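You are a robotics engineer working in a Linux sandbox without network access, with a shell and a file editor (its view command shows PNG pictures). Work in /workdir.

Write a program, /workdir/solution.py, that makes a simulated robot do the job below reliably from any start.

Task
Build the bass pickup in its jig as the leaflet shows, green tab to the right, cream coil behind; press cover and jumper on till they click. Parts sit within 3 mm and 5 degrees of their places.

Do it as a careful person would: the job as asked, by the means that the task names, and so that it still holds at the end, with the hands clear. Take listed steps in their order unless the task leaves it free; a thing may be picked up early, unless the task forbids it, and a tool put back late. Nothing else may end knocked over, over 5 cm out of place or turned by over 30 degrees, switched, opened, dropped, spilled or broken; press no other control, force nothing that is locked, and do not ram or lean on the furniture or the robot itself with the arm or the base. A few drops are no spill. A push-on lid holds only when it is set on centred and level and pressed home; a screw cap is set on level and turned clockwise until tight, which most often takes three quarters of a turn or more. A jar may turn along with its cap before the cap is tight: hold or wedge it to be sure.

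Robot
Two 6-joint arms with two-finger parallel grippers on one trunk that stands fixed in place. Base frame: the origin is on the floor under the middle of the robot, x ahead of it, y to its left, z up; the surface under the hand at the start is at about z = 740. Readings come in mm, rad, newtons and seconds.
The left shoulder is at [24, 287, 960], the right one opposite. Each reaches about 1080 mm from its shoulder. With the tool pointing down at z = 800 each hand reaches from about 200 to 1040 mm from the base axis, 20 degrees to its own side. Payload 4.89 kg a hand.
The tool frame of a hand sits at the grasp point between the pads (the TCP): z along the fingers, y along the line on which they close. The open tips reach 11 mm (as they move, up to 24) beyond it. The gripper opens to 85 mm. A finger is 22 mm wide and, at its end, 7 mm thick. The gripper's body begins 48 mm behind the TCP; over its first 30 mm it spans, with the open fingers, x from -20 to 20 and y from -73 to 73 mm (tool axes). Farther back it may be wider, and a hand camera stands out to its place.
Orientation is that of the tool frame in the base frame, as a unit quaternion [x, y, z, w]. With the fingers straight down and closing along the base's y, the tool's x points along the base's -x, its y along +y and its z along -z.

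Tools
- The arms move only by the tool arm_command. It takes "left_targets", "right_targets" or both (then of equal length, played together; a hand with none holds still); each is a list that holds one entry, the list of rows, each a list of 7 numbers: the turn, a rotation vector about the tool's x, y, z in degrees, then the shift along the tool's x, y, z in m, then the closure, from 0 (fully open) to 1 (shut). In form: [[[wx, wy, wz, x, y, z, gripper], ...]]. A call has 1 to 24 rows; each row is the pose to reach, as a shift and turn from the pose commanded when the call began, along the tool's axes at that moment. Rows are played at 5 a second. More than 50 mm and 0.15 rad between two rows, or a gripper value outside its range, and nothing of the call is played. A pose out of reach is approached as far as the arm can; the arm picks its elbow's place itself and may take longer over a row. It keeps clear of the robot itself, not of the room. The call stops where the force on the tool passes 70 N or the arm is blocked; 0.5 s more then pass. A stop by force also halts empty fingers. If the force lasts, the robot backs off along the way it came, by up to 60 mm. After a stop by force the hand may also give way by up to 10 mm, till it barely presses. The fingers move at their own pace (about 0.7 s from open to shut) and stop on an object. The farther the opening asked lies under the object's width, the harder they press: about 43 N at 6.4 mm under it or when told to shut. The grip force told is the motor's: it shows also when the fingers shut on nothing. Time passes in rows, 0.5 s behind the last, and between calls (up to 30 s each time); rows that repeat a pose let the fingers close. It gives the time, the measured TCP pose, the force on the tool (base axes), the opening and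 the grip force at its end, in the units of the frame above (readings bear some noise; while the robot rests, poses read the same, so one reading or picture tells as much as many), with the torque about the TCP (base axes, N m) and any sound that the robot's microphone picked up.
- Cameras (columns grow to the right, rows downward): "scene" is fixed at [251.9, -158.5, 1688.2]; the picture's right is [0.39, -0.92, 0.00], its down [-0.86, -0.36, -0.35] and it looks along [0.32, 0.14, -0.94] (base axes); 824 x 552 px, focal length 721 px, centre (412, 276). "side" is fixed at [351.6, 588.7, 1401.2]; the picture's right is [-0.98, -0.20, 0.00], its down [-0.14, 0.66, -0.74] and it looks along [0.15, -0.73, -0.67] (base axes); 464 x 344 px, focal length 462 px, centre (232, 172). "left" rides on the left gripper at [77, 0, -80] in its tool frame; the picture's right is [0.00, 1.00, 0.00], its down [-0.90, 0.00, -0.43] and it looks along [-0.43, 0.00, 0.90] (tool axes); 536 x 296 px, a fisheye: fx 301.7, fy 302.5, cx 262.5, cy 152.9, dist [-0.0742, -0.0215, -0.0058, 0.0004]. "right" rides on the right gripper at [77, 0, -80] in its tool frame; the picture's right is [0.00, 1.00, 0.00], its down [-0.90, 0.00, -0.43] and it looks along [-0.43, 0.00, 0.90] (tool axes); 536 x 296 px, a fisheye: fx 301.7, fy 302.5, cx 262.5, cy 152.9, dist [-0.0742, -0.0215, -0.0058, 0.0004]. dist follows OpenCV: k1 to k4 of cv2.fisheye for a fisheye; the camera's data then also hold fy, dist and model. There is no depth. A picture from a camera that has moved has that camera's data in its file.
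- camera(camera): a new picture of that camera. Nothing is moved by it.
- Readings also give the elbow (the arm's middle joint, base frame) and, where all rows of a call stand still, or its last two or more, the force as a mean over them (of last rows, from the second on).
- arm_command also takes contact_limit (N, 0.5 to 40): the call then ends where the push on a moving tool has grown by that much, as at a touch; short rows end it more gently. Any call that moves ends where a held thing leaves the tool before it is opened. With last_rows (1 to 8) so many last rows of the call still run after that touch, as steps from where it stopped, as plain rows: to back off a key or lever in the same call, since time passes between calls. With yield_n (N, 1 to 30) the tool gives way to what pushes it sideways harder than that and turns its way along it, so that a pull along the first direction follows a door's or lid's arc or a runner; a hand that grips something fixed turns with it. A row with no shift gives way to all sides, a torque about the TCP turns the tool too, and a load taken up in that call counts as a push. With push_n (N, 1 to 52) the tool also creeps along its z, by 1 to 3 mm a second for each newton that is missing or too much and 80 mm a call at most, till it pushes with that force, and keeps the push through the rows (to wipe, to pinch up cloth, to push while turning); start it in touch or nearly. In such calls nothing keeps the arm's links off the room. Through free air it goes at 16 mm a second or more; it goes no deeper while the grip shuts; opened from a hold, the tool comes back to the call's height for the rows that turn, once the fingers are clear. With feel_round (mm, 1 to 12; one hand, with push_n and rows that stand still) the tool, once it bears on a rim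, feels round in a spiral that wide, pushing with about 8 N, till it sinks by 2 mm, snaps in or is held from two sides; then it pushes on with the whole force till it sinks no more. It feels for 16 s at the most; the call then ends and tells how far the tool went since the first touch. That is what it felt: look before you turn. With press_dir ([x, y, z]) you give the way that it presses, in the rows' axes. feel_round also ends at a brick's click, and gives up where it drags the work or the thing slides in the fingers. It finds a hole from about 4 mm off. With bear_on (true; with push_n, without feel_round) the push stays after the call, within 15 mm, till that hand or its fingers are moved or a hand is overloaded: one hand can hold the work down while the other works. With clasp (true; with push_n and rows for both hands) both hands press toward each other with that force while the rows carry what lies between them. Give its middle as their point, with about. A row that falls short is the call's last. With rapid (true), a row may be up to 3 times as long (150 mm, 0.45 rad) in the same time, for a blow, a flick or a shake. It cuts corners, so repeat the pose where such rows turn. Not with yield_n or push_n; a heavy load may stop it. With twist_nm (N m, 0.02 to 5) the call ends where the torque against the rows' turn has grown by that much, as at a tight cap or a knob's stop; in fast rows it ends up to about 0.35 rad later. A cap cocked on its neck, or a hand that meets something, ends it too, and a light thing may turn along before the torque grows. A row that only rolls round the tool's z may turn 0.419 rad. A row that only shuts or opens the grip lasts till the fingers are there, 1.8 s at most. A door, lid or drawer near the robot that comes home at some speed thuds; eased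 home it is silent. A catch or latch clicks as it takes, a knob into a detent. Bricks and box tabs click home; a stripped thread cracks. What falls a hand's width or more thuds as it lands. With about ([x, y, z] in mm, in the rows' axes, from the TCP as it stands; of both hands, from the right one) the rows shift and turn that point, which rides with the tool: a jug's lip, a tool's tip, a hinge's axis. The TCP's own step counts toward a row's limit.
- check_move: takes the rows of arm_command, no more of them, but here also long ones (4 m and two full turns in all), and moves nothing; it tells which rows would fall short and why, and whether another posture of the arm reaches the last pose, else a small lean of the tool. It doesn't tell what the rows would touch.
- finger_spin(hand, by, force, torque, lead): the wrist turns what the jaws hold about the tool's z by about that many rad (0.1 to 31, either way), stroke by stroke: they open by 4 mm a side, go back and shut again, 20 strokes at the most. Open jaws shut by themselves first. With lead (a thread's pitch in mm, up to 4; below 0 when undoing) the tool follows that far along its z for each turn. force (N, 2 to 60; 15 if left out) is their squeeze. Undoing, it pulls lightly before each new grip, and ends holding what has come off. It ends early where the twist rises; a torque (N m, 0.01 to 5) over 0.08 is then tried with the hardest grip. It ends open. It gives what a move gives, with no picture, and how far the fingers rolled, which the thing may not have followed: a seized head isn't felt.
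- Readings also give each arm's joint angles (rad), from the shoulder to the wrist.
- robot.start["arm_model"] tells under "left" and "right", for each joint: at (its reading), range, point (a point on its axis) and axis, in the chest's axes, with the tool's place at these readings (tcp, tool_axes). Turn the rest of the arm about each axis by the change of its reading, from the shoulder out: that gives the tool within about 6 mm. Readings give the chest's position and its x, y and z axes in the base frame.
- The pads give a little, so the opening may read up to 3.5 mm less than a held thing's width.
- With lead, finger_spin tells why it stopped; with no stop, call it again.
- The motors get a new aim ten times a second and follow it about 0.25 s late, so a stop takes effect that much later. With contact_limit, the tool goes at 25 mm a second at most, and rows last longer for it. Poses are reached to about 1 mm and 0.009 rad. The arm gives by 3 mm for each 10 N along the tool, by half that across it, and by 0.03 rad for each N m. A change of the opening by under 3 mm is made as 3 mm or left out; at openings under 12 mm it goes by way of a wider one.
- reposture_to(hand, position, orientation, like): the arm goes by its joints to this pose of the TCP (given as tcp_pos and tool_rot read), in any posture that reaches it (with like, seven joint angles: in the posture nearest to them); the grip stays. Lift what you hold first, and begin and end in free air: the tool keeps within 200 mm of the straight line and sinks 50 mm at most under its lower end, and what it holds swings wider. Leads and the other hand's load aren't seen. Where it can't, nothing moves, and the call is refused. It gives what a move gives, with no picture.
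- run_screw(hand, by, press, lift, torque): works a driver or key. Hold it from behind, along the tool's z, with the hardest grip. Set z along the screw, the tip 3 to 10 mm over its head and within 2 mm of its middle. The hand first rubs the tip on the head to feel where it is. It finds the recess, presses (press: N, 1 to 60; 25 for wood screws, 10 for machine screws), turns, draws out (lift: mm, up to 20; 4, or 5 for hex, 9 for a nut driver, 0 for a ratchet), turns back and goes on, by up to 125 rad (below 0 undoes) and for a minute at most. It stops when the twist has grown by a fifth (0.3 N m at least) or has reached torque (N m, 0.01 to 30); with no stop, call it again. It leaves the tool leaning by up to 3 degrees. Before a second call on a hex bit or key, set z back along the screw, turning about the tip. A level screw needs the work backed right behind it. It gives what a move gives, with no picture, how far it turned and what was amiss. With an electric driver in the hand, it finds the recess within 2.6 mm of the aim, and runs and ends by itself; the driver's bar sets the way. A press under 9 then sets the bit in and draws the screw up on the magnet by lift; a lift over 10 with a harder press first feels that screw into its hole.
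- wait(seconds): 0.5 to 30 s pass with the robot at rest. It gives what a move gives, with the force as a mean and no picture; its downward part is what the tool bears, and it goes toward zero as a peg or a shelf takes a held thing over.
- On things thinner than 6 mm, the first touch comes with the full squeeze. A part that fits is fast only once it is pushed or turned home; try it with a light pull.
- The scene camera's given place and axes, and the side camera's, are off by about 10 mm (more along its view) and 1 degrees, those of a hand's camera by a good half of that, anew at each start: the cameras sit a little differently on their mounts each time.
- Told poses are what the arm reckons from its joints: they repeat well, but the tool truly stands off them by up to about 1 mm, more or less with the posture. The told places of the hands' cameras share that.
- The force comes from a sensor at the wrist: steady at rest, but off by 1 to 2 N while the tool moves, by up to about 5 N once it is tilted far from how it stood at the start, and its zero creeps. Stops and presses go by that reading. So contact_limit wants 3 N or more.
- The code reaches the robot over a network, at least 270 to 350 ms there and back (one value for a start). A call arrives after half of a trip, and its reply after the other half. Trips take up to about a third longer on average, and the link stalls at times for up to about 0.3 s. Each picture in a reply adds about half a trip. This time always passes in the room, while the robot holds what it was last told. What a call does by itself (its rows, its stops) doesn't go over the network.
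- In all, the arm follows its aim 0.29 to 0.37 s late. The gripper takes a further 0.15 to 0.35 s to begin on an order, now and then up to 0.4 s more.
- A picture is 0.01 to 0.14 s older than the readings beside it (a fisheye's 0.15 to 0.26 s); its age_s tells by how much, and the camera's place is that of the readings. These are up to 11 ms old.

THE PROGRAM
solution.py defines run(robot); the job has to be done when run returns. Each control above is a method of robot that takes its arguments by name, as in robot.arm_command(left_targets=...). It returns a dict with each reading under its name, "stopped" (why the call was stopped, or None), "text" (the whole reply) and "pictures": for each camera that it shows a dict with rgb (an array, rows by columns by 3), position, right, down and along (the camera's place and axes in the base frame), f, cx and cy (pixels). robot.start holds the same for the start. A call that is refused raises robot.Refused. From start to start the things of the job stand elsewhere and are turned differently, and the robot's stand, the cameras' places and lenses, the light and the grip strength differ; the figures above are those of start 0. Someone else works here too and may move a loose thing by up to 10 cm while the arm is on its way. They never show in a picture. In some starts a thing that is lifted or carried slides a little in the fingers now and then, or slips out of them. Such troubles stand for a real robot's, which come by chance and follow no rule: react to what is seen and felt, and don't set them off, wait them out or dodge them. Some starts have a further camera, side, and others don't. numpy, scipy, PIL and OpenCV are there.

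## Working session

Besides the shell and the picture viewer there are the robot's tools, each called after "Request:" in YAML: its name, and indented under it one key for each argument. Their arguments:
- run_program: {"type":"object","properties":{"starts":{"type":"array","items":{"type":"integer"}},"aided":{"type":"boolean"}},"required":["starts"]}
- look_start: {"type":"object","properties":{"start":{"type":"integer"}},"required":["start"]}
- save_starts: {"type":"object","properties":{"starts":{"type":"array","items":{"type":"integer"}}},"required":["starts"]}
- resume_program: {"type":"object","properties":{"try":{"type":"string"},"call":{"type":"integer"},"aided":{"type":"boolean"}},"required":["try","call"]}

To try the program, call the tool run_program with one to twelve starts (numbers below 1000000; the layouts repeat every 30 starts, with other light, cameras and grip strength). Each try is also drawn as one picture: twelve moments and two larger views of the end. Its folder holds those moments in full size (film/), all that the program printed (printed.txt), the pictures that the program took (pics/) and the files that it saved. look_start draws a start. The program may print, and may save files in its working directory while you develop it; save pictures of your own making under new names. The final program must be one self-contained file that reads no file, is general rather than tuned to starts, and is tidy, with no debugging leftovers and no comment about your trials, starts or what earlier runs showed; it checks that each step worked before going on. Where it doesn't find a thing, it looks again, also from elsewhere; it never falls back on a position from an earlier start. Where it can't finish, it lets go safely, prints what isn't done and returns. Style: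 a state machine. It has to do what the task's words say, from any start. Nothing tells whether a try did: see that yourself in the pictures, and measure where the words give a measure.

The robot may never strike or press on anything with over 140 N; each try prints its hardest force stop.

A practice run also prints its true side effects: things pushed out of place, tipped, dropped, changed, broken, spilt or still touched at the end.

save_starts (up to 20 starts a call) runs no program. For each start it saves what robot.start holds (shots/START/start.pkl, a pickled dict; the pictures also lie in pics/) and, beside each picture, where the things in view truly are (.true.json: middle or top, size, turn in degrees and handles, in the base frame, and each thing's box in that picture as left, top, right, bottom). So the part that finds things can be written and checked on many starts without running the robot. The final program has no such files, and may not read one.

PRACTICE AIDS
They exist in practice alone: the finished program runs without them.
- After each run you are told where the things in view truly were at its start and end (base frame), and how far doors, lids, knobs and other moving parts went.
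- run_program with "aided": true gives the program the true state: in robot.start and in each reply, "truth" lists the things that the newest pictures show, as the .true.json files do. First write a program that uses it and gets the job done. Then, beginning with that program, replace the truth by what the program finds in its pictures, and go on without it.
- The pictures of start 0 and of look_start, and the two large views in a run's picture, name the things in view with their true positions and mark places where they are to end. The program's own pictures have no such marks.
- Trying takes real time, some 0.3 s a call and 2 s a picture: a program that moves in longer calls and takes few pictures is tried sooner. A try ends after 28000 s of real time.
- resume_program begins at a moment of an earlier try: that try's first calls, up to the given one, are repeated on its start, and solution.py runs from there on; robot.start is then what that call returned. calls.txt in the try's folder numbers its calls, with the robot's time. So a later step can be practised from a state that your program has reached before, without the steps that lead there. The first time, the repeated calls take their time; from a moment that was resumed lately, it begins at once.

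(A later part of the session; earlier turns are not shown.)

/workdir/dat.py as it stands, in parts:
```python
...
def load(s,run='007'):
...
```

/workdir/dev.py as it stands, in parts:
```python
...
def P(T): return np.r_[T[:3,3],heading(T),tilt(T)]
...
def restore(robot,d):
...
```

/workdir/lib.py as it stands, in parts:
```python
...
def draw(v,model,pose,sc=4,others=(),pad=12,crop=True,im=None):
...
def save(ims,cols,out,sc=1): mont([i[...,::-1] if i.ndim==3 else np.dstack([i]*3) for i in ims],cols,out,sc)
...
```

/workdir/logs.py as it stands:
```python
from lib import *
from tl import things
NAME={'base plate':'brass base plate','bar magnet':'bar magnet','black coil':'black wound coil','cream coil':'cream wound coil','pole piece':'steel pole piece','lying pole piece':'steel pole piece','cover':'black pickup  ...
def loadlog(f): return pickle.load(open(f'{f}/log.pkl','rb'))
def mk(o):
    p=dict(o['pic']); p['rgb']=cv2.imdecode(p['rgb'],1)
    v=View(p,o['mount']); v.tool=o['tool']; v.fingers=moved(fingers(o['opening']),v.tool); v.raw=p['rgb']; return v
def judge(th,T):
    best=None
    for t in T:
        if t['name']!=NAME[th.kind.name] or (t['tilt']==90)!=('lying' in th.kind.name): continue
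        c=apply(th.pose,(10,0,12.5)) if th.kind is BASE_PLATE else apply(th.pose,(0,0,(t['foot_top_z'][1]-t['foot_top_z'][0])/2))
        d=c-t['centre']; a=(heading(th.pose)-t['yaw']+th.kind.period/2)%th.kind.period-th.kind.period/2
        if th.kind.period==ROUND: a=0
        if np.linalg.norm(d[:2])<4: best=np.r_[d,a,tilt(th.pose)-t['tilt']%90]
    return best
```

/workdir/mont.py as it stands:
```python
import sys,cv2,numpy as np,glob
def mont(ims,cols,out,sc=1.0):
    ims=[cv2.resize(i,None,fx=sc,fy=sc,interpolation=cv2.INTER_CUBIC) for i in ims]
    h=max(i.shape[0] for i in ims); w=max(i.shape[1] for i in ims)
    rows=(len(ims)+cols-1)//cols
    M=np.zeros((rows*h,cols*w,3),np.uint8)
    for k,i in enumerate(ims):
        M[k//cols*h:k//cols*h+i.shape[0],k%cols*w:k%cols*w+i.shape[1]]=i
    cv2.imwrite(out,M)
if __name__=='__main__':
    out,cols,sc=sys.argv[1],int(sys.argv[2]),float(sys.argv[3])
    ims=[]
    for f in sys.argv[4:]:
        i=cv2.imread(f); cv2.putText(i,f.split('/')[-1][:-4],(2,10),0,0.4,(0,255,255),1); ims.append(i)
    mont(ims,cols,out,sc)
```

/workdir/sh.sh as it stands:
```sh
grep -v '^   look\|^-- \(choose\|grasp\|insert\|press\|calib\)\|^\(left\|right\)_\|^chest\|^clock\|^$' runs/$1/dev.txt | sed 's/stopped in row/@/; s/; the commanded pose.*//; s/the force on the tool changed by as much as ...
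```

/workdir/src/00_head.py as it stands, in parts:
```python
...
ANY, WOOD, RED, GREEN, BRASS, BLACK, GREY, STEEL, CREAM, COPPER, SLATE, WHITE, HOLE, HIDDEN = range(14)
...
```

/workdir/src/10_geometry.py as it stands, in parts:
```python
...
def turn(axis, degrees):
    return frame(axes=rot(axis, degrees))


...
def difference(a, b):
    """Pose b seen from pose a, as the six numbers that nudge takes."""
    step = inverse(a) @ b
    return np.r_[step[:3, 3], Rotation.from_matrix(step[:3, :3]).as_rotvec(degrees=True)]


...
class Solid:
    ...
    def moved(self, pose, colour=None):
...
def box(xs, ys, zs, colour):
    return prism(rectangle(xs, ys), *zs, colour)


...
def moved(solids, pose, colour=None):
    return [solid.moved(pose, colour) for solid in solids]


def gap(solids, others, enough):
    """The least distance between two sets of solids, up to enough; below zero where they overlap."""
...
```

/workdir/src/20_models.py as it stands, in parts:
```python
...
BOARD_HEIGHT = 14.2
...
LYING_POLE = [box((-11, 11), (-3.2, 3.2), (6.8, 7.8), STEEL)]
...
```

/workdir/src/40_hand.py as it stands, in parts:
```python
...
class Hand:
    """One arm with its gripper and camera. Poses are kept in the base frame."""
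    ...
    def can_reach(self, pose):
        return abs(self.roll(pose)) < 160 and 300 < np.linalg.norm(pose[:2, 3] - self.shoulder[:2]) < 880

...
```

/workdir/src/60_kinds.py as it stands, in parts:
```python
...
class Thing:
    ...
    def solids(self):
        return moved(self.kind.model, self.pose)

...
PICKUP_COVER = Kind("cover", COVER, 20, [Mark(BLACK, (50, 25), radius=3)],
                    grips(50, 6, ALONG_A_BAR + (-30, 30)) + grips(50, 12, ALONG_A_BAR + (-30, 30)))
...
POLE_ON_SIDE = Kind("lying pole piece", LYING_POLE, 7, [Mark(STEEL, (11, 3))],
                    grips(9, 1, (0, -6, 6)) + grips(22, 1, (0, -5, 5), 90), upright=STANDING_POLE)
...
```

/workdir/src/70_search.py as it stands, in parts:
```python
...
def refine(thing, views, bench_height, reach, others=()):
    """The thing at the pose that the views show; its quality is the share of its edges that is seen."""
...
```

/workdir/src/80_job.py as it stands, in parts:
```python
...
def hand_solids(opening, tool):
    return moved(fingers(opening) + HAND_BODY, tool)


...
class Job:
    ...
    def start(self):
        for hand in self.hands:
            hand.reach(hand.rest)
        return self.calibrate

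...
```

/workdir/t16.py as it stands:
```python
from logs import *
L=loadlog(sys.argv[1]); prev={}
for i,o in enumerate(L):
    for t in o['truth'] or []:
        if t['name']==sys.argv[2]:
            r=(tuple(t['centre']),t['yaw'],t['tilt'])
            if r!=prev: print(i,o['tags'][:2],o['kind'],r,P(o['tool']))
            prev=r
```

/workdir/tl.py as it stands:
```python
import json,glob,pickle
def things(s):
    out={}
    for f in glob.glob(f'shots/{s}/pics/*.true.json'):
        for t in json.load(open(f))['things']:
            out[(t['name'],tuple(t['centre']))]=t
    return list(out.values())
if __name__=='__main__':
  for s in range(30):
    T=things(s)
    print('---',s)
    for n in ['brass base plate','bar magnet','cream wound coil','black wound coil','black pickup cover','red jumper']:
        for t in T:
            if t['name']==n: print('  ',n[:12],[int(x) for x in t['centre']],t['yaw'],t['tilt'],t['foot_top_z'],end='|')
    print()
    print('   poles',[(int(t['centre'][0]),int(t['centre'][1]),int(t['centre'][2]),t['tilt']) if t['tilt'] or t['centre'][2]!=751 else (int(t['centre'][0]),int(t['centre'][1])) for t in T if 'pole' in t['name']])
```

Request:
run_program:
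  starts: [3,11,25,26]
  aided: true

```text
start 3: the program ran to its end; ended at 888 s after 458 calls; force stops 0; side effects: none; picture: runs/015_start3/film.png
truly, at the start (base frame, mm): brass base plate middle [608.0, 141.0, 763.0], turned -90.0 degrees; bar magnet middle [550.0, 150.0, 753.0], turned -98.0 degrees; cream wound coil middle [687.0, -246.0, 746.0], turned -93.0 degrees; black wound coil middle [614.0, -213.0, 746.0], turned -80.0 degrees; steel pole piece middle [490.0, -305.0, 751.0], turned -143.0 degrees; steel pole piece middle [670.0, -177.0, 751.0], turned 35.0 degrees; steel pole piece middle [533.0, -36.0, 751.0], turned 8.0 degrees; steel pole piece middle [551.0, -264.0, 751.0], turned -16.0 degrees; steel pole piece middle [562.0, -68.0, 751.0], turned -120.0 degrees; steel pole piece middle [518.0, 218.0, 751.0], turned 62.0 degrees; steel pole piece middle [423.0, -201.0, 751.0], turned 179.0 degrees; steel pole piece middle [490.0, 169.0, 751.0], turned -152.0 degrees; black pickup cover middle [805.0, 177.0, 750.0], turned -73.0 degrees; red jumper middle [551.0, -3.0, 746.0], turned 140.0 degrees; blue wax stick middle [557.0, 317.0, 771.0], turned -90.0 degrees; black paste jar middle [611.0, 323.0, 761.0], turned -90.0 degrees
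truly, at the end (base frame, mm): brass base plate middle [635.0, -50.0, 766.0], turned -90.0 degrees; bar magnet middle [635.0, -40.0, 759.0], turned -90.0 degrees; cream wound coil middle [646.0, -40.0, 768.0], turned -90.0 degrees; black wound coil middle [624.0, -40.0, 768.0], turned -89.0 degrees; steel pole piece middle [646.0, -12.0, 768.0], turned -153.0 degrees; steel pole piece middle [646.0, -31.0, 768.0], turned 31.0 degrees; steel pole piece middle [625.0, -69.0, 768.0], turned -33.0 degrees; steel pole piece middle [624.0, -31.0, 768.0], turned -17.0 degrees; steel pole piece middle [624.0, -50.0, 768.0], turned -149.0 degrees; steel pole piece middle [646.0, -69.0, 768.0], turned 142.0 degrees; steel pole piece middle [624.0, -12.0, 768.0], turned 161.0 degrees; steel pole piece middle [646.0, -50.0, 768.0], turned -141.0 degrees; black pickup cover middle [635.0, -40.0, 767.0], turned -90.0 degrees; red jumper middle [635.0, -100.0, 765.0], turned -90.0 degrees; walnut care case middle [447.0, 474.0, 764.0], turned -90.0 degrees; brass bush middle [461.0, -520.0, 757.0], turned -90.0 degrees
Setback: the lying jumper is no longer at its place
Setback: the fingers met something on their way to the lying jumper
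The pickup is built.

start 11: the program ran to its end; ended at 887 s after 457 calls; force stops 0; side effects: none; picture: runs/015_start11/film.png
truly, at the start (base frame, mm): brass base plate middle [547.0, -122.0, 752.0], turned 121.0 degrees; bar magnet middle [566.0, 143.0, 753.0], turned -90.0 degrees; cream wound coil middle [680.0, -271.0, 746.0], turned -74.0 degrees; black wound coil middle [594.0, -262.0, 746.0], turned -106.0 degrees; steel pole piece middle [419.0, -62.0, 751.0], turned -55.0 degrees; steel pole piece middle [629.0, 85.0, 745.0], turned -179.0 degrees; steel pole piece middle [716.0, 97.0, 751.0], turned 131.0 degrees; steel pole piece middle [707.0, -153.0, 751.0], turned 138.0 degrees; steel pole piece middle [437.0, -315.0, 751.0], turned -80.0 degrees; steel pole piece middle [684.0, 85.0, 751.0], turned -138.0 degrees; steel pole piece middle [643.0, -184.0, 751.0], turned 157.0 degrees; steel pole piece middle [515.0, -312.0, 751.0], turned -139.0 degrees; black pickup cover middle [724.0, 236.0, 750.0], turned 1.0 degrees; red jumper middle [537.0, 18.0, 746.0], turned 162.0 degrees; black paste jar middle [611.0, 323.0, 761.0], turned -90.0 degrees; blue wax stick middle [557.0, 317.0, 771.0], turned -90.0 degrees
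truly, at the end (base frame, mm): brass base plate middle [635.0, -50.0, 766.0], turned -90.0 degrees; bar magnet middle [635.0, -40.0, 759.0], turned 90.0 degrees; cream wound coil middle [646.0, -41.0, 768.0], turned 90.0 degrees; black wound coil middle [625.0, -41.0, 768.0], turned -90.0 degrees; steel pole piece middle [625.0, -69.0, 768.0], turned -91.0 degrees; steel pole piece middle [646.0, -70.0, 768.0], turned -151.0 degrees; steel pole piece middle [646.0, -51.0, 768.0], turned 152.0 degrees; steel pole piece middle [647.0, -12.0, 768.0], turned -61.0 degrees; steel pole piece middle [625.0, -31.0, 768.0], turned -94.0 degrees; steel pole piece middle [646.0, -31.0, 768.0], turned -117.0 degrees; steel pole piece middle [625.0, -50.0, 768.0], turned 154.0 degrees; steel pole piece middle [625.0, -12.0, 768.0], turned -149.0 degrees; black pickup cover middle [724.0, 236.0, 750.0], turned 1.0 degrees; red jumper middle [537.0, 18.0, 746.0], turned 162.0 degrees; walnut care case middle [447.0, 474.0, 764.0], turned -90.0 degrees; brass bush middle [461.0, -520.0, 757.0], turned -90.0 degrees
Setback: the left hand did not get where it was sent (stopped in row 2 (left hand): the arm was blocked (forea
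Setback: there is no room to grip the cover
Setback: there is no room to grip the cover
Setback: there is no room to grip the cover
Setback: there is no room to grip the cover
Not done: cover, jumper

start 25: the program ran to its end; ended at 720 s after 370 calls; force stops 0; side effects: none; picture: runs/015_start25/film.png
truly, at the start (base frame, mm): brass base plate middle [494.0, 148.0, 760.0], turned -87.0 degrees; bar magnet middle [589.0, 142.0, 753.0], turned -88.0 degrees; cream wound coil middle [704.0, -226.0, 746.0], turned -106.0 degrees; black wound coil middle [589.0, -200.0, 746.0], turned 110.0 degrees; steel pole piece middle [708.0, 54.0, 751.0], turned 22.0 degrees; steel pole piece middle [592.0, 66.0, 751.0], turned 176.0 degrees; steel pole piece middle [627.0, 161.0, 755.0], turned -167.0 degrees; steel pole piece middle [722.0, -109.0, 751.0], turned 22.0 degrees; steel pole piece middle [468.0, -274.0, 751.0], turned -58.0 degrees; steel pole piece middle [726.0, 81.0, 751.0], turned 114.0 degrees; steel pole piece middle [630.0, -129.0, 751.0], turned 160.0 degrees; steel pole piece middle [505.0, -142.0, 751.0], turned -115.0 degrees; black pickup cover middle [698.0, 158.0, 750.0], turned -99.0 degrees; red jumper middle [709.0, -65.0, 746.0], turned -96.0 degrees; care kit leaflet middle [774.0, 548.0, 873.0], turned -90.0 degrees; black paste jar middle [611.0, 323.0, 761.0], turned -90.0 degrees
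truly, at the end (base frame, mm): brass base plate middle [635.0, -50.0, 766.0], turned -90.0 degrees; bar magnet middle [636.0, -40.0, 759.0], turned -90.0 degrees; cream wound coil middle [646.0, -41.0, 768.0], turned -90.0 degrees; black wound coil middle [625.0, -40.0, 768.0], turned 90.0 degrees; steel pole piece middle [646.0, -32.0, 768.0], turned 26.0 degrees; steel pole piece middle [625.0, -69.0, 768.0], turned 5.0 degrees; steel pole piece middle [646.0, -51.0, 768.0], turned 30.0 degrees; steel pole piece middle [624.0, -50.0, 768.0], turned -1.0 degrees; steel pole piece middle [625.0, -31.0, 768.0], turned 120.0 degrees; steel pole piece middle [646.0, -12.0, 768.0], turned 121.0 degrees; steel pole piece middle [630.0, -129.0, 751.0], turned 160.0 degrees; steel pole piece middle [625.0, -12.0, 768.0], turned -32.0 degrees; black pickup cover middle [698.0, 158.0, 750.0], turned -99.0 degrees; red jumper middle [709.0, -65.0, 746.0], turned -96.0 degrees; walnut care case middle [447.0, 474.0, 764.0], turned -90.0 degrees; brass bush middle [461.0, -520.0, 757.0], turned -90.0 degrees
Setback: there is no room to grip the pole piece
Setback: there is no room to grip the pole piece
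Setback: there is no room to grip the pole piece
Setback: there is no room to grip the pole piece
Not done: pole piece, cover, jumper

start 26: the program ran to its end; ended at 941 s after 468 calls; force stops 0; side effects: none; picture: runs/015_start26/film.png
truly, at the start (base frame, mm): brass base plate middle [498.0, -83.0, 752.0], turned 127.0 degrees; bar magnet middle [485.0, 192.0, 753.0], turned -90.0 degrees; cream wound coil middle [627.0, -144.0, 746.0], turned 104.0 degrees; black wound coil middle [545.0, -215.0, 746.0], turned -89.0 degrees; steel pole piece middle [373.0, 109.0, 751.0], turned 123.0 degrees; steel pole piece middle [468.0, 105.0, 751.0], turned 4.0 degrees; steel pole piece middle [580.0, 135.0, 751.0], turned -80.0 degrees; steel pole piece middle [386.0, -117.0, 745.0], turned -88.0 degrees; steel pole piece middle [490.0, 46.0, 751.0], turned 143.0 degrees; steel pole piece middle [505.0, 118.0, 751.0], turned -162.0 degrees; steel pole piece middle [626.0, 134.0, 751.0], turned 93.0 degrees; steel pole piece middle [501.0, -195.0, 751.0], turned 94.0 degrees; black pickup cover middle [637.0, 225.0, 750.0], turned 101.0 degrees; red jumper middle [449.0, 0.0, 746.0], turned -94.0 degrees; blue wax stick middle [507.0, 367.0, 771.0], turned -90.0 degrees; white polish bottle middle [449.0, 373.0, 788.0], turned -90.0 degrees
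truly, at the end (base frame, mm): brass base plate middle [585.0, 0.0, 766.0], turned -90.0 degrees; bar magnet middle [585.0, 10.0, 759.0], turned -90.0 degrees; cream wound coil middle [596.0, 10.0, 768.0], turned 90.0 degrees; black wound coil middle [574.0, 10.0, 768.0], turned -90.0 degrees; steel pole piece middle [574.0, 0.0, 768.0], turned 149.0 degrees; steel pole piece middle [574.0, 19.0, 768.0], turned 27.0 degrees; steel pole piece middle [596.0, 0.0, 768.0], turned -59.0 degrees; steel pole piece middle [596.0, -19.0, 768.0], turned 31.0 degrees; steel pole piece middle [596.0, 38.0, 768.0], turned -177.0 degrees; steel pole piece middle [574.0, -19.0, 768.0], turned -148.0 degrees; steel pole piece middle [596.0, 19.0, 768.0], turned 117.0 degrees; steel pole piece middle [574.0, 38.0, 768.0], turned 90.0 degrees; black pickup cover middle [585.0, 10.0, 767.0], turned 90.0 degrees; red jumper middle [585.0, -50.0, 765.0], turned 90.0 degrees; brass bush middle [411.0, -520.0, 757.0], turned -90.0 degrees; brass bush middle [411.0, -470.0, 757.0], turned -90.0 degrees
Setback: the fingers did not get the lying pole piece
Setback: the cover does not go onto its seat
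The pickup is built.
```

```bash
cd /workdir && sh sh.sh 015_start3 170 | sed -n '/approach cover/,$p'; echo ======; grep -B14 -A3 "^Setback" runs/015_start11/dev.txt | head -40 | cut -c1-260; echo =====; sh sh.sh 015_start26 170 | sed -n '/approach lying pole/,$p'
```

```text
-- approach cover left call 305 t 578
-- line_up cover left call 312 t 592
hold [-0.15 -0.24  0.33  0.03 -0.31 -0.12] 0.70
hold [ 0.15  0.08 -0.09  0.08 -0.09 -0.02] 0.73
stack [ 0.71 -0.14  0.   -0.   -0.    0.04] 0.79
over [ -0.06  -0.41 -23.94   0.06   0.1   -0.08]
down 0.84 [-0.22  0.63 -0.84  0.14  0.02 -0.08] [-0.9  0.   6.1] [0.12, 0.1, 0.0] None
touch 0.60 [ 0.8 -1.2  0.4] False
   ~ heard: snap
push 15 -0.30 [-0.7  2.3 14.4] True
-- approach lying jumper right call 328 t 626
Setback: the lying jumper is no longer at its place
-- recover lying jumper right call 333 t 0
-- survey lying jumper right call 334 t 637
-- approach lying jumper left call 359 t 0
-- lay_down lying jumper left call 366 t 695
-- find_holes lying jumper left call 370 t 706
holes [np.float32(0.2320323), np.float32(-0.0045530796)]
-- stand_up lying jumper left call 376 t 0
Setback: the fingers met something on their way to the lying jumper
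-- recover lying jumper left call 381 t 734
-- survey lying jumper left call 382 t 736
-- approach lying jumper right call 407 t 0
-- lay_down lying jumper right call 414 t 794
-- find_holes lying jumper right call 418 t 803
holes [np.float32(-0.004944086), np.float32(0.46144056)]
-- stand_up lying jumper right call 424 t 0
-- approach jumper right call 433 t 841
-- line_up jumper right call 440 t 855
hold [ 0.28  0.   -0.06  0.01 -0.03 -0.01] 0.75
hold [ 0.09  0.   -0.06  0.01 -0.03 -0.02] 0.77
stack [ 0.34  0.21  0.02 -0.    0.   -0.08] 0.91
over [  0.3    0.19 -10.16   0.15  -0.06  -0.27]
down 0.86 [-0.31  0.09 -0.86  0.07 -0.14  0.22] [-0.8 -0.1  4.7] [-0.01, 0.0, 0.03] None
touch 1.39 [-0.2 -0.6  0.3] False
push 15 0.89 [-1.7 -1.1 14.9] False
   ~ heard: snap
push 25 -0.11 [-4.4 -2.4 25.8] True
-- finish jumper right call 455 t 880
The pickup is built.
======
-- insert pole piece left call 284 t 0
over [ -0.27   0.59 -19.23  -0.07  -0.22  -0.  ]
down 10.53 [ -0.07   0.69 -16.03  -0.07  -0.22  -0.  ] [-0.2  0.4  0.5] [-0.04, 0.04, 0.01] stopped in row 5 (left hand): the force on the tool changed by as much as was asked; the commanded pose now lies on the row's line, as far along as the tool got
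felt -0.77 [-0.47  1.19 -4.73  0.25  0.1  -0.  ] [-0.1  1.   1.5] stopped in row 6 (left hand): it sank and bears again, or is held from two sides; the commanded pose is now the measured one
-- press pole piece left call 290 t 574
touch -0.11 [0.3 0.3 1.3] False
-- choose pole piece left call 294 t 582
-- approach lying pole piece left call 294 t 582
   look 70
   look 71
-- grasp lying pole piece left call 298 t 0
-- lay_down lying pole piece left call 301 t 594
-- stand_up lying pole piece left call 305 t 604
   look 72
Setback: the left hand did not get where it was sent (stopped in row 2 (left hand): the arm was blocked (forearm on something outside); the commanded pose is now the measured one)
-- recover lying pole piece left call 309 t 614
-- survey lying pole piece left call 310 t 616
   look 73
--
   look 89
-- grasp pole piece right call 361 t 0
-- line_up pole piece right call 364 t 728
   look 90
hold [ 1.03 -0.1   0.01  0.02  0.    0.  ] 0.26
   look 91
hold [ 0.38 -0.1   0.    0.02  0.    0.  ] 0.40
stack [ 0.36  0.16  0.02  0.    0.   -0.2 ] 0.58
-- insert pole piece right call 368 t 0
over [  0.06   0.28 -19.58  -0.08  -0.09   0.24]
down 0.18 [ 0.06 -0.22 -5.68 -0.08  0.4  -0.25] [0.1 0.1 0. ] [-0.02, -0.01, 0.02] None
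-- press pole piece right call 373 t 742
touch -0.11 [ 0.4 -0.7  0.5] False
-- choose pole piece right call 377 t 750
Setback: there is no room to grip the cover
-- recover cover right call 377 t 750
-- survey cover right call 378 t 752
   look 92
   look 93
   look 94
   look 95
=====
-- approach lying pole piece right call 289 t 555
Setback: the fingers did not get the lying pole piece
-- recover lying pole piece right call 296 t 568
-- survey lying pole piece right call 298 t 571
-- approach lying pole piece right call 324 t 618
-- lay_down lying pole piece right call 331 t 632
-- stand_up lying pole piece right call 335 t 643
-- approach pole piece left call 346 t 674
-- line_up pole piece left call 353 t 689
hold [-0.06 -0.05 -0.    0.01 -0.    0.  ] 0.99
hold [-0.08  0.03 -0.   -0.01 -0.    0.  ] 0.97
stack [ 0.03  0.68  0.06  0.   -0.   -0.09] 0.60
over [  0.34   0.1  -18.63  -0.09   0.26   0.01]
down 0.23 [-0.06 -0.09 -5.73 -0.09  0.26  0.01] [ 0.5 -0.7  0.3] [0.1, 0.07, 0.02] None
touch -0.03 [ 0.8 -0.8  1.4] False
-- approach cover left call 366 t 710
-- line_up cover left call 373 t 723
hold [-1.69  0.2  -0.69 -0.01 -0.24 -0.16] 0.59
hold [ 0.38  0.   -0.5   0.04 -0.35  0.05] 0.67
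stack [ 0.43  0.18  0.   -0.    0.   -0.02] 0.60
over [  0.14   0.22 -23.6    0.12   0.08   0.03]
down 19.10 [ -0.31   0.32 -19.1    0.04   0.65   0.03] [ 0.2 -0.7  0.3] [0.11, 0.01, 0.01] @ 6 (left hand): F
felt 6.50 [ 0.27 -0.47 -6.49 -0.04 -0.41  0.19] [ 0.3 -0.5  2.6] @ 6 (left hand): it sank and bears again, or is held from two sides
felt 3.50 [ 1.73  0.93 -3.48  0.69 -0.98  0.04] [-2.  0.  2.] @ 6 (left hand): it sank and bears again, or is held from two sides
Setback: the cover does not go onto its seat
-- recover cover left call 382 t 747
-- approach cover left call 387 t 758
-- line_up cover left call 394 t 770
hold [ 0.4   0.15 -0.03  0.02 -0.25 -0.13] 0.77
hold [ 0.11  0.03 -0.09  0.06 -0.05  0.05] 0.78
stack [ 0.52  0.19 -0.   -0.   -0.    0.04] 0.81
over [ -0.13   0.33 -23.77  -0.25   0.05   0.06]
down 0.97 [-0.24  0.47 -0.97 -0.   -0.2   0.07] [ 1.2 -0.9  5.1] [0.0, 0.1, 0.02] None
touch 0.49 [ 0.2 -0.1  2. ] False
push 15 0.09 [-0.5  0.5 13.9] False
   ~ heard: snap
push 25 -0.61 [-4.9  3.7 25.3] True
-- approach lying jumper right call 411 t 802
-- lay_down lying jumper right call 419 t 820
-- find_holes lying jumper right call 424 t 834
holes [np.float32(-0.0010251999), np.float32(0.44242477)]
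-- stand_up lying jumper right call 429 t 0
-- approach jumper left call 439 t 874
-- line_up jumper left call 446 t 889
hold [ 0.52  0.   -0.02  0.01 -0.02 -0.03] 0.94
hold [ 0.21  0.   -0.06 -0.01 -0.04  0.02] 0.82
stack [0.37 0.07 0.01 0.   0.   0.2 ] 0.92
over [ -0.22   0.8  -10.05  -0.08   0.17  -0.02]
down 6.55 [-0.02  1.1  -6.55 -0.08  0.17 -0.02] [0.4 0.3 1.1] [-0.04, 0.08, 0.02] @ 5 (left hand): F
felt 0.95 [-1.82 -0.1  -0.95 -0.08 -0.15 -0.18] [0.7 0.  1.5] @ 6 (left hand): it sank and bears again, or is held from two sides
touch 1.05 [ 0.  -0.8  2. ] False
push 15 0.65 [-1.1 -0.6 15.8] False
push 25 0.55 [-3.1  0.9 23.8] False
   ~ heard: snap
push 35 -0.55 [-7.2  1.2 34.9] True
-- finish jumper left call 464 t 928
The pickup is built.
```

```bash
cd /workdir && for r in 3 11 25 26; do echo == $r; grep "^felt\|^down" runs/015_start$r/dev.txt | awk '{printf "%s %s | ", $1,$2}'; echo; grep "^touch" runs/015_start$r/dev.txt | awk '{printf "%s ", $2}'; echo;  grep "^hold" runs/015_start$r/dev.txt | tr -d '[]' | awk '{printf "%.1f/%s ", $2,$8}'; echo; done
```

```text
== 3
down 0.59 | down -0.33 | down 0.46 | down -0.07 | down 0.66 | down -0.24 | down -0.13 | down -0.44 | down 0.38 | down 0.03 | down 0.15 | down -0.73 | down 0.84 | down 0.86 | 
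-0.02 -0.12 0.18 -0.02 -0.12 -0.02 -0.01 -0.11 -0.22 -0.42 -0.12 -0.02 0.60 1.39 
-0.8/0.73 -0.0/0.75 0.1/0.69 0.1/0.76 0.0/0.71 -0.1/0.73 -0.1/0.85 -0.1/0.86 0.4/1.00 0.0/0.99 0.7/1.00 0.1/0.18 0.1/0.15 0.0/0.23 0.1/0.19 0.1/0.30 0.1/0.99 0.0/0.98 0.3/1.00 -0.1/0.71 0.1/0.87 -0.0/0.75 -0.0/0.92 0.0/0.85 -0.1/0.70 0.1/0.73 0.3/0.75 0.1/0.77 
== 11
down 0.78 | down 1.55 | felt -0.95 | down 0.42 | down -0.25 | down 11.21 | felt -1.29 | down -0.11 | down 0.39 | down 0.10 | down 0.54 | down -0.09 | down 10.53 | felt -0.77 | down 0.18 | 
-0.00 -0.20 0.30 0.10 0.10 0.10 -0.11 -0.11 -0.30 -0.00 -0.11 -0.11 
0.7/0.85 0.0/0.88 -0.1/0.86 -0.1/0.70 0.0/0.72 -0.1/0.73 0.2/0.81 -0.1/0.86 0.5/0.94 -0.0/0.91 0.2/0.94 0.1/0.31 0.7/0.19 0.5/0.74 0.9/0.22 0.4/0.65 0.6/0.79 -0.1/0.84 -0.2/0.89 -0.1/0.99 -0.1/0.97 -0.3/0.87 1.0/0.26 0.4/0.40 
== 25
down 0.67 | down 3.48 | felt 0.18 | down 0.22 | down 0.25 | down -0.21 | down -0.56 | down -0.22 | down 0.16 | down 0.46 | down 0.19 | down -0.14 | 
-0.01 -0.01 -0.10 0.00 -0.10 0.00 -0.09 -0.10 -0.22 -0.41 -0.00 
-0.5/0.84 -0.0/0.86 0.2/0.58 0.1/0.49 0.4/0.68 -0.1/0.69 -0.1/0.84 -0.1/0.86 -0.7/0.91 -0.0/0.99 0.9/0.64 -0.3/0.58 -0.2/0.13 0.4/0.24 -0.2/0.27 -0.5/0.04 -0.1/0.95 -0.1/0.93 -0.1/0.81 -0.2/0.94 0.5/0.11 -0.1/0.29 
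== 26
down 0.62 | down 3.39 | felt -0.01 | down 0.53 | down 0.20 | down 0.00 | down -0.06 | down 0.63 | down 0.04 | down -0.59 | down 0.04 | down 0.09 | down 0.23 | down 19.10 | felt 6.50 | felt 3.50 | down 0.97 | down 6.55 | felt 0.95 | 
-0.32 -0.22 -0.12 -0.02 -0.62 -0.02 -0.13 -0.04 -0.01 -0.02 -0.13 -0.03 0.49 1.05 
0.2/0.90 -0.1/0.89 0.7/0.56 -0.2/0.53 0.1/0.68 -0.1/0.73 0.2/0.83 -0.1/0.83 0.8/0.99 -0.0/0.96 0.8/0.86 -0.1/0.69 0.2/0.70 0.0/0.68 -0.4/0.99 0.0/0.99 1.0/0.88 -0.2/0.89 0.7/0.97 0.0/0.93 0.1/0.89 -0.0/0.91 -0.1/0.99 -0.1/0.97 -1.7/0.59 0.4/0.67 0.4/0.77 0.1/0.78 0.5/0.94 0.2/0.82 
```

```bash
cd /workdir && sed -n '/stand_up lying pole piece left call 305/,/choose pole piece right call 377/p' runs/015_start11/dev.txt | grep -v look | cut -c1-120 | head -14; python t16.py runs/015_start26 "black pickup cover"; python t16.py runs/015_start3 "red jumper"; python - <<'E'
from logs import *
L=loadlog('runs/015_start26')
for i,o in enumerate(L):
    if o['kind']=='lying pole piece': print(i,o['tags'][0],P(o['pose']),[ (t['centre'],t['yaw']) for t in o['truth'] if 'pole' in t['name'] and t['tilt']>10])
s=pickle.load(open('shots/11/start.pkl','rb'))
for k,v in s['arm_model']['left'].items(): print(k,np.array(v).tolist())
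E
```

```text
-- stand_up lying pole piece left call 305 t 604
Setback: the left hand did not get where it was sent (stopped in row 2 (left hand): the arm was blocked (forearm on some
-- recover lying pole piece left call 309 t 614
-- survey lying pole piece left call 310 t 616
-- choose lying pole piece right call 335 t 0
-- approach lying pole piece right call 335 t 0
-- grasp lying pole piece right call 339 t 0
-- lay_down lying pole piece right call 342 t 676
-- stand_up lying pole piece right call 346 t 685
-- choose pole piece right call 356 t 709
-- approach pole piece right call 356 t 709
-- grasp pole piece right call 361 t 0
-- line_up pole piece right call 364 t 728
hold [ 1.03 -0.1   0.01  0.02  0.    0.  ] 0.26
0 ['calibrate', 'g'] None ((637.0, 225.0, 750.0), 101.0, 0) [554.31  30.56 970.61 179.8  179.89]
93 ['line_up', 'g'] cover ((585.0, 9.0, 806.0), 90.0, 2) [585.     2.3  826.13  90.02 179.83]
94 ['line_up', 'g'] cover ((585.0, 9.0, 792.0), 90.0, 2) [584.54   1.64 812.69  90.02 179.67]
95 ['look_closely', 'approach'] cover ((485.0, 69.0, 750.0), 90.0, 0) [484.77  19.59 846.45  90.03 179.63]
97 ['line_up', 'g'] cover ((585.0, 10.0, 809.0), 90.0, 0) [584.59   9.72 826.61  90.04 179.87]
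98 ['line_up', 'g'] cover ((585.0, 10.0, 795.0), 90.0, 0) [584.79   9.78 812.26  90.03 179.63]
99 ['look_closely', 'approach'] lying jumper ((585.0, 10.0, 767.0), 90.0, 0) [407.9    4.02 846.05  -5.79 179.72]
0 ['calibrate', 'g'] None ((551.0, -3.0, 746.0), 140.0, 90) [553.7   30.32 970.9  179.87 179.8 ]
55 ['look_closely', 'approach'] pole piece ((570.0, 68.0, 746.0), 147.0, 90) [532.3  -36.23 811.88 -60.22 179.82]
94 ['find_holes', 'g'] lying jumper ((535.0, -39.0, 746.0), 90.0, 90) [534.58   4.94 781.12 -90.13 145.05]
111 ['find_holes', 'g'] lying jumper ((535.0, -42.0, 746.0), 90.0, 90) [533.96 -83.48 780.66  90.38 144.92]
114 ['look_closely', 'approach'] jumper ((534.0, -41.0, 748.0), -89.0, 0) [533.6    5.38 846.77 -89.07 179.86]
116 ['line_up', 'g'] jumper ((634.0, -100.0, 794.0), -90.0, 0) [ 634.27 -103.56  815.32  -90.22  179.9 ]
117 ['line_up', 'g'] jumper ((635.0, -101.0, 780.0), -90.0, 0) [ 634.49 -104.35  801.04  -90.23  179.89]
118 ['finish', 'g'] jumper ((635.0, -100.0, 765.0), -90.0, 0) [634.57 -31.56 838.24 -90.33 179.69]
70 look_closely [ 387.12 -117.4   739.83   13.82    0.  ] [([386.0, -117.0, 745.0], -88.0)]
71 look_closely [ 387.12 -117.4   739.83   13.82    0.  ] [([386.0, -117.0, 745.0], -88.0)]
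72 survey [ 385.52 -117.83  744.02    6.01    0.  ] [([386.0, -118.0, 745.0], -84.0)]
73 survey [ 385.52 -117.83  744.02    6.01    0.  ] [([386.0, -118.0, 745.0], -84.0)]
74 survey [ 385.52 -117.83  744.02    6.01    0.  ] [([386.0, -118.0, 745.0], -84.0)]
75 survey [ 385.52 -117.83  744.02    6.01    0.  ] [([386.0, -118.0, 745.0], -84.0)]
76 survey [ 385.52 -117.83  744.02    6.01    0.  ] [([386.0, -118.0, 745.0], -84.0)]
77 survey [ 385.52 -117.83  744.02    6.01    0.  ] [([386.0, -118.0, 745.0], -84.0)]
78 survey [ 385.52 -117.83  744.02    6.01    0.  ] [([386.0, -118.0, 745.0], -84.0)]
79 survey [ 385.52 -117.83  744.02    6.01    0.  ] [([386.0, -118.0, 745.0], -84.0)]
80 survey [ 385.52 -117.83  744.02    6.01    0.  ] [([386.0, -118.0, 745.0], -84.0)]
81 survey [ 385.52 -117.83  744.02    6.01    0.  ] [([386.0, -118.0, 745.0], -84.0)]
82 survey [ 385.52 -117.83  744.02    6.01    0.  ] [([386.0, -118.0, 745.0], -84.0)]
83 survey [ 385.52 -117.83  744.02    6.01    0.  ] [([386.0, -118.0, 745.0], -84.0)]
84 look_closely [ 386.55 -119.78  743.83    6.45    0.  ] [([386.0, -118.0, 745.0], -84.0)]
85 look_closely [ 386.55 -119.78  743.83    6.45    0.  ] [([386.0, -118.0, 745.0], -84.0)]
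86 stand_up [485.35  69.9  740.    90.04   0.01] [([485.0, 70.0, 745.0], 0.0)]
at [-0.02217, 0.28257, 0.0, 1.47637, 1.75737, 1.5701, -0.02269]
range [[-2.96706, 2.96706], [-1.65806, 1.95477], [0.0, 0.0], [0.03491, 2.86234], [-1.15192, 4.76475], [-2.96706, 2.96706], [-3.05433, 3.05433]]
point [[60.0, 420.0, 0.0], [63.1, 282.0, 0.0], [63.1, 282.0, 0.0], [178.6, 415.6, 408.1], [563.6, 424.1, 334.9], [566.4, 297.2, 334.9], [666.3, 299.3, 234.7]]
axis [[0.0, 0.0, -1.0], [-0.0221, 0.9998, 0.0], [0.0, 0.0, 0.0], [-0.0221, 0.9998, 0.0], [0.0221, -0.9998, 0.0], [0.9998, 0.0221, -0.0015], [0.0015, 0.0007, 1.0]]
slides [False, False, False, False, False, False, False]
tcp [666.0, 299.2, 92.7]
tool_axes [[-1.0, 0.0005, 0.0015], [0.0005, 1.0, -0.0007], [-0.0015, -0.0007, -1.0]]
```

View /workdir/runs/015_start11/film.png

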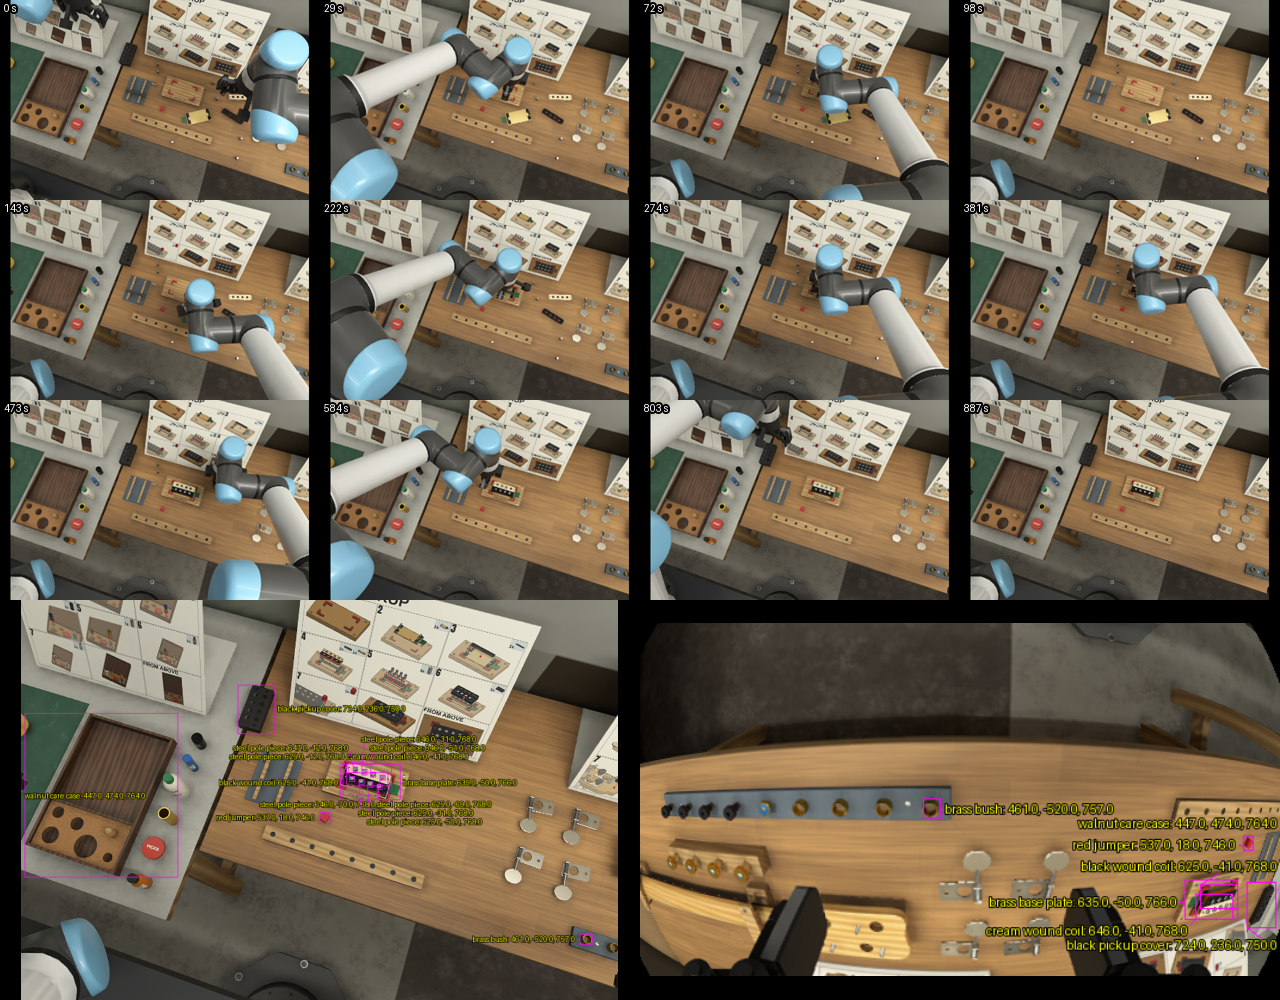

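```bash
cd /workdir && cat > t17.py <<'E'
from logs import *
L=loadlog('runs/015_start26'); ims=[]
for a in (70,84):
    vs=[mk(L[a]),mk(L[a+1])]; o=L[a]
    th=refine(Thing(POLE_ON_SIDE,o['pose']),vs,o['jig'][2,3]-BOARD_HEIGHT,9); print(P(th.pose),th.quality)
    ims+=[cv2.resize(draw(v,LYING_POLE,th.pose,8,pad=14),(370,480)) for v in vs]
for i in (91,92,93,94):
    v=mk(L[i]); ims.append(cv2.resize((255*(v.raw/255)**0.75).astype(np.uint8)[:,150:380],(370,480),interpolation=cv2.INTER_CUBIC)); print(L[i]['tags'][0],P(L[i]['pose']))
save(ims,4,'v/a.png')
E
python t17.py
```

```text
[ 385.52 -117.83  744.02    6.01    0.  ] 0.4270059236981672
[ 386.27 -118.9   740.02    8.53    0.  ] 0.45956830708507224
look_closely [636.53 224.63 740.   -78.95   0.01]
look_closely [636.53 224.63 740.   -78.95   0.01]
line_up [636.53 224.8  740.03 -78.99   0.  ]
line_up [636.53 224.8  740.03 -78.99   0.  ]
```

View /workdir/v/a.png

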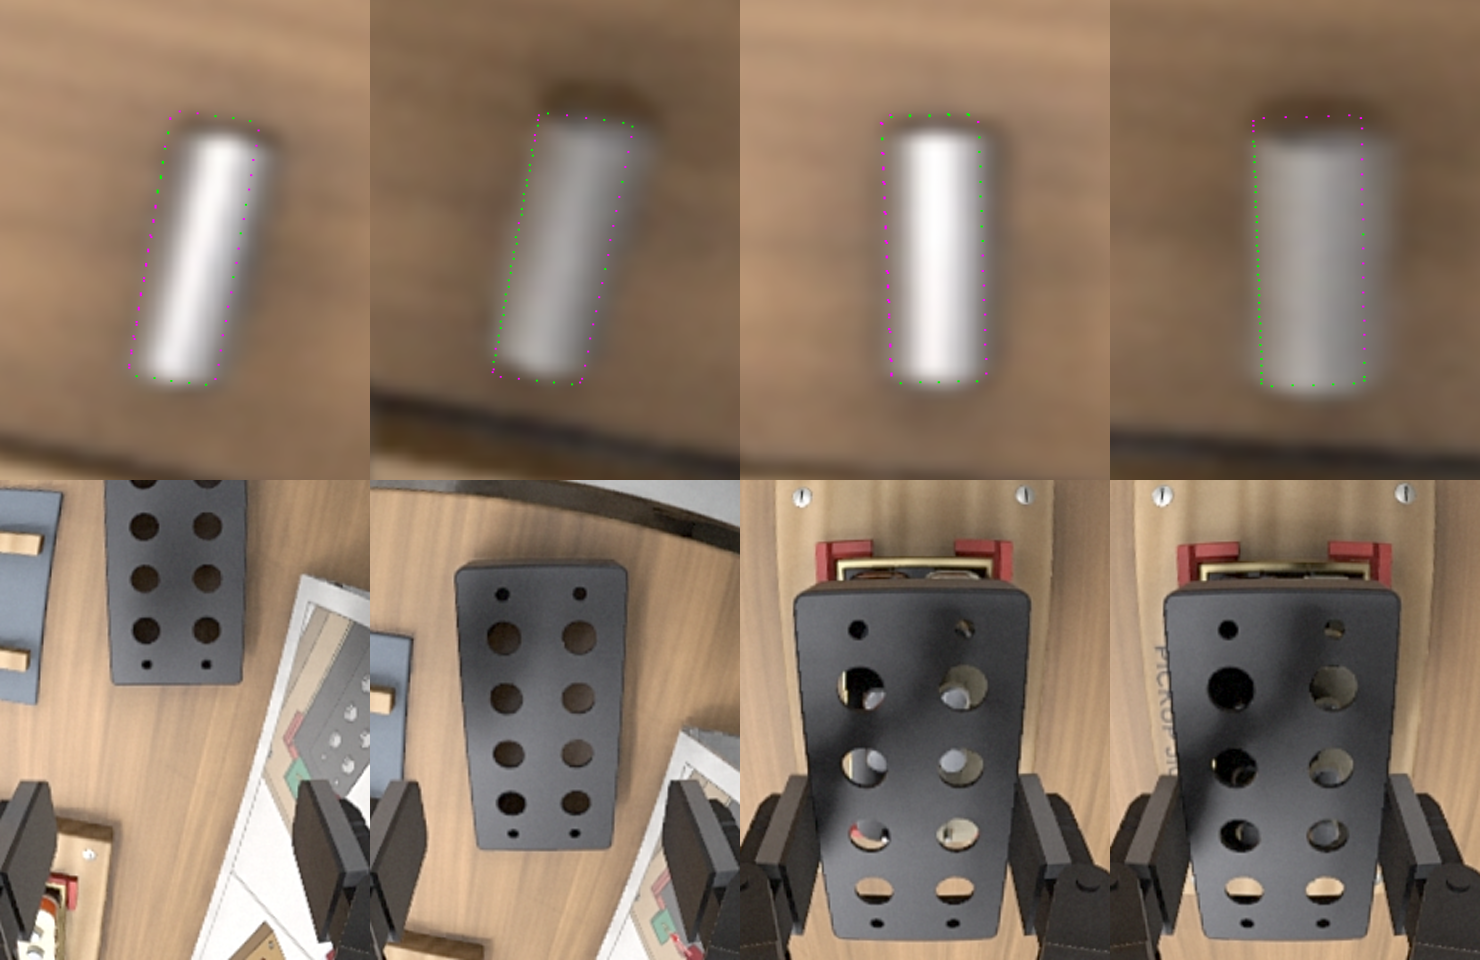

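```bash
cd /workdir && python - <<'E'
import pickle,numpy as np
from tl import things
J=pickle.load(open('jigs.pkl','rb')); print(type(J),len(J)); print(J[0] if not isinstance(J,dict) else list(J.items())[0])
seen={}
for s in range(30):
    j=J[s]; j=j if isinstance(j,np.ndarray) and j.shape==(4,4) else j
    for t in things(s):
        seen.setdefault(t['name'],[]).append((s,t))
for n,l in seen.items():
    t=l[0][1]; print(n,len(l),l[0][0],t['centre'],t.get('size'),t['foot_top_z'])
E
```

```text
<class 'dict'> 30
(0, array([[ 2.22044605e-16,  1.00000000e+00,  0.00000000e+00,
         6.35000000e+02],
       [-1.00000000e+00,  2.22044605e-16, -0.00000000e+00,
        -4.00000000e+01],
       [-0.00000000e+00,  0.00000000e+00,  1.00000000e+00,
         7.54200000e+02],
       [ 0.00000000e+00,  0.00000000e+00,  0.00000000e+00,
         1.00000000e+00]]))
brass base plate 30 0 [445.0, 66.0, 761.0] [120.0, 50.0, 25.0] [740.0, 782.0]
bar magnet 30 0 [555.0, 143.0, 753.0] [84.0, 12.0, 5.0] [751.0, 756.0]
cream wound coil 30 0 [683.0, -227.0, 746.0] [92.0, 21.0, 12.0] [740.0, 752.0]
black wound coil 30 0 [630.0, -262.0, 746.0] [92.0, 21.0, 12.0] [740.0, 752.0]
steel pole piece 240 0 [482.0, 210.0, 751.0] [9.0, 9.0, 22.0] [740.0, 762.0]
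black pickup cover 30 0 [675.0, 107.0, 750.0] [100.0, 50.0, 20.0] [740.0, 760.0]
red jumper 30 0 [559.0, -277.0, 746.0] [12.0, 15.0, 16.0] [740.0, 752.0]
tuner plate 10 0 [561.0, -388.0, 746.0] [65.0, 78.0, 12.0] [740.0, 753.0]
white polish bottle 12 0 [499.0, 323.0, 788.0] [33.0, 33.0, 96.0] [740.0, 836.0]
blue wax stick 20 1 [557.0, 367.0, 771.0] [17.0, 17.0, 62.0] [740.0, 802.0]
black paste jar 14 2 [561.0, 423.0, 761.0] [22.0, 22.0, 42.0] [740.0, 782.0]
care kit leaflet 2 15 [724.0, 598.0, 873.0] [420.0, 193.0, 265.0] [740.0, 1005.0]
pickup leaflet 2 16 [796.0, 10.0, 873.0] [420.0, 193.0, 265.0] [740.0, 1005.0]
```

```bash
cd /workdir && cat > off.py <<'E'
from logs import *
exec(compile(open('dev.py').read(),'dev.py','exec'))
class R: start={'chest position':[0,0,960]}; Refused=Exception
def job(run,pick):
    S=pickle.load(open(f'runs/{run}/states.pkl','rb'))
    d=[x for x in S if x['calls']==pick][0] if pick>=0 else S[pick]
    return restore(R,d)
E
cat > t18.py <<'E'
from off import *
for run in ('015_start11','015_start25','015_start3','015_start26'):
    j=job(run,62 if run!='015_start11' else 62); J=j.hand.jig
    print(run,[(t.kind.name,difference(J,t.pose)[[0,1,5]]) for t in j.fixtures])
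j=job('015_start11',377); j.part=[t for t in j.loose if t.kind is PICKUP_COVER][0]; J=j.hand.jig
print(difference(J,j.part.pose))
for g in PICKUP_COVER.grips:
  for d in (0,180):
    tool=j.part.pose@turn('z',d)@g.tool
    H=hand_solids(57,tool)
    print(g.tool[:3,3],d,j.hands[0].can_reach(tool),[round(gap(H,t.solids(),30),1) for t in j.fixtures],round(gap(H,moved([box((-600, -325), (-300, 300), (-15, 90), HIDDEN)],J),30),1))
E
python t18.py | head -12
```

```text
Traceback (most recent call last):
  File "/workdir/t18.py", line 3, in <module>
    j=job(run,62 if run!='015_start11' else 62); J=j.hand.jig
  File "/workdir/off.py", line 7, in job
    return restore(R,d)
  File "dev.py", line 37, in restore
    j=Job.__new__(Job); r=Counting(robot)
TypeError: function.__new__(X): X is not a type object (function)
```

```bash
cd /workdir && sed -i 's/j=Job.__new__(Job); r=Counting(robot)/r=Counting(robot)/; /class Fake: pass/d' dev.py && python t18.py | head -14
```

```text
Traceback (most recent call last):
  File "/workdir/t18.py", line 3, in <module>
    j=job(run,62 if run!='015_start11' else 62); J=j.hand.jig
  File "/workdir/off.py", line 7, in job
    return restore(R,d)
  File "dev.py", line 43, in restore
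    j=_Job(r); g['Hand']=H
  File "/workdir/src/80_job.py", line 42, in __init__
    self.hands = [Hand(robot, side) for side in ("left", "right")]
                  ~~~~^^^^^^^^^^^^^
  File "/workdir/src/40_hand.py", line 52, in __init__
    self._read(robot.start)
    ~~~~~~~~~~^^^^^^^^^^^^^
  File "/workdir/src/40_hand.py", line 65, in _read
    self.pose = frame(reading("tcp_pos"), Rotation.from_quat(reading("tool_rot")).as_matrix())
                      ~~~~~~~^^^^^^^^^^^
  File "/workdir/src/40_hand.py", line 63, in reading
    return np.array(reply[f"{self.side}_{name}"], float)
                    ~~~~~^^^^^^^^^^^^^^^^^^^^^^^
KeyError: 'left_tcp_pos'
```

```bash
cd /workdir && cat > off.py <<'E'
import lib
exec(compile(open('dev.py').read(),'dev.py','exec'),lib.__dict__)
lib.Hand.look=lib._look
from logs import *
class R: start={'chest position':[0,0,960]}; Refused=Exception
def states(run): return pickle.load(open(f'runs/{run}/states.pkl','rb'))
def job(run,pick):
    S=states(run)
    d=[x for x in S if x['calls']==pick][0] if pick>=0 else S[pick]
    return restore(R,d)
E
python t18.py | head -14
```

```text
015_start11 [('leaflet', array([  0., 117.,   0.])), ('rack', array([  -0. , -163.5,    0. ])), ('tray', array([-186. ,  -52.5,    0. ]))]
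015_start25 [('leaflet', array([ -0., 117.,   0.])), ('rack', array([  -1.5, -163.5,    0. ])), ('tray', array([-186. ,  -52.5,    0. ]))]
015_start3 [('leaflet', array([ 85.5, 111. ,  -1. ])), ('rack', array([   0., -165.,    0.])), ('tray', array([-186. ,  -55.5,    1. ]))]
015_start26 [('leaflet', array([ -6., 105.,   1.])), ('rack', array([  -0. , -163.5,    0. ])), ('tray', array([-186.,  -54.,    0.]))]
[-275.29   88.1   -14.13   -0.      0.01   90.87]
[ 0.    0.   26.95] 0 True [np.float64(17.4), 30, 30] -10.1
[ 0.    0.   26.95] 180 False [np.float64(17.4), 30, 30] -10.1
[-7.    0.   26.95] 0 True [np.float64(22.1), 30, 30] -10.0
[-7.    0.   26.95] 180 False [np.float64(15.3), 30, 30] -10.2
[ 7.    0.   26.95] 0 True [np.float64(15.3), 30, 30] -10.2
[ 7.    0.   26.95] 180 False [np.float64(22.1), 30, 30] -10.0
[-14.     0.    26.95] 0 True [np.float64(26.4), 30, 30] -9.9
[-14.     0.    26.95] 180 False [np.float64(10.7), 30, 30] -10.3
[14.    0.   26.95] 0 True [np.float64(10.7), 30, 30] -10.3
```

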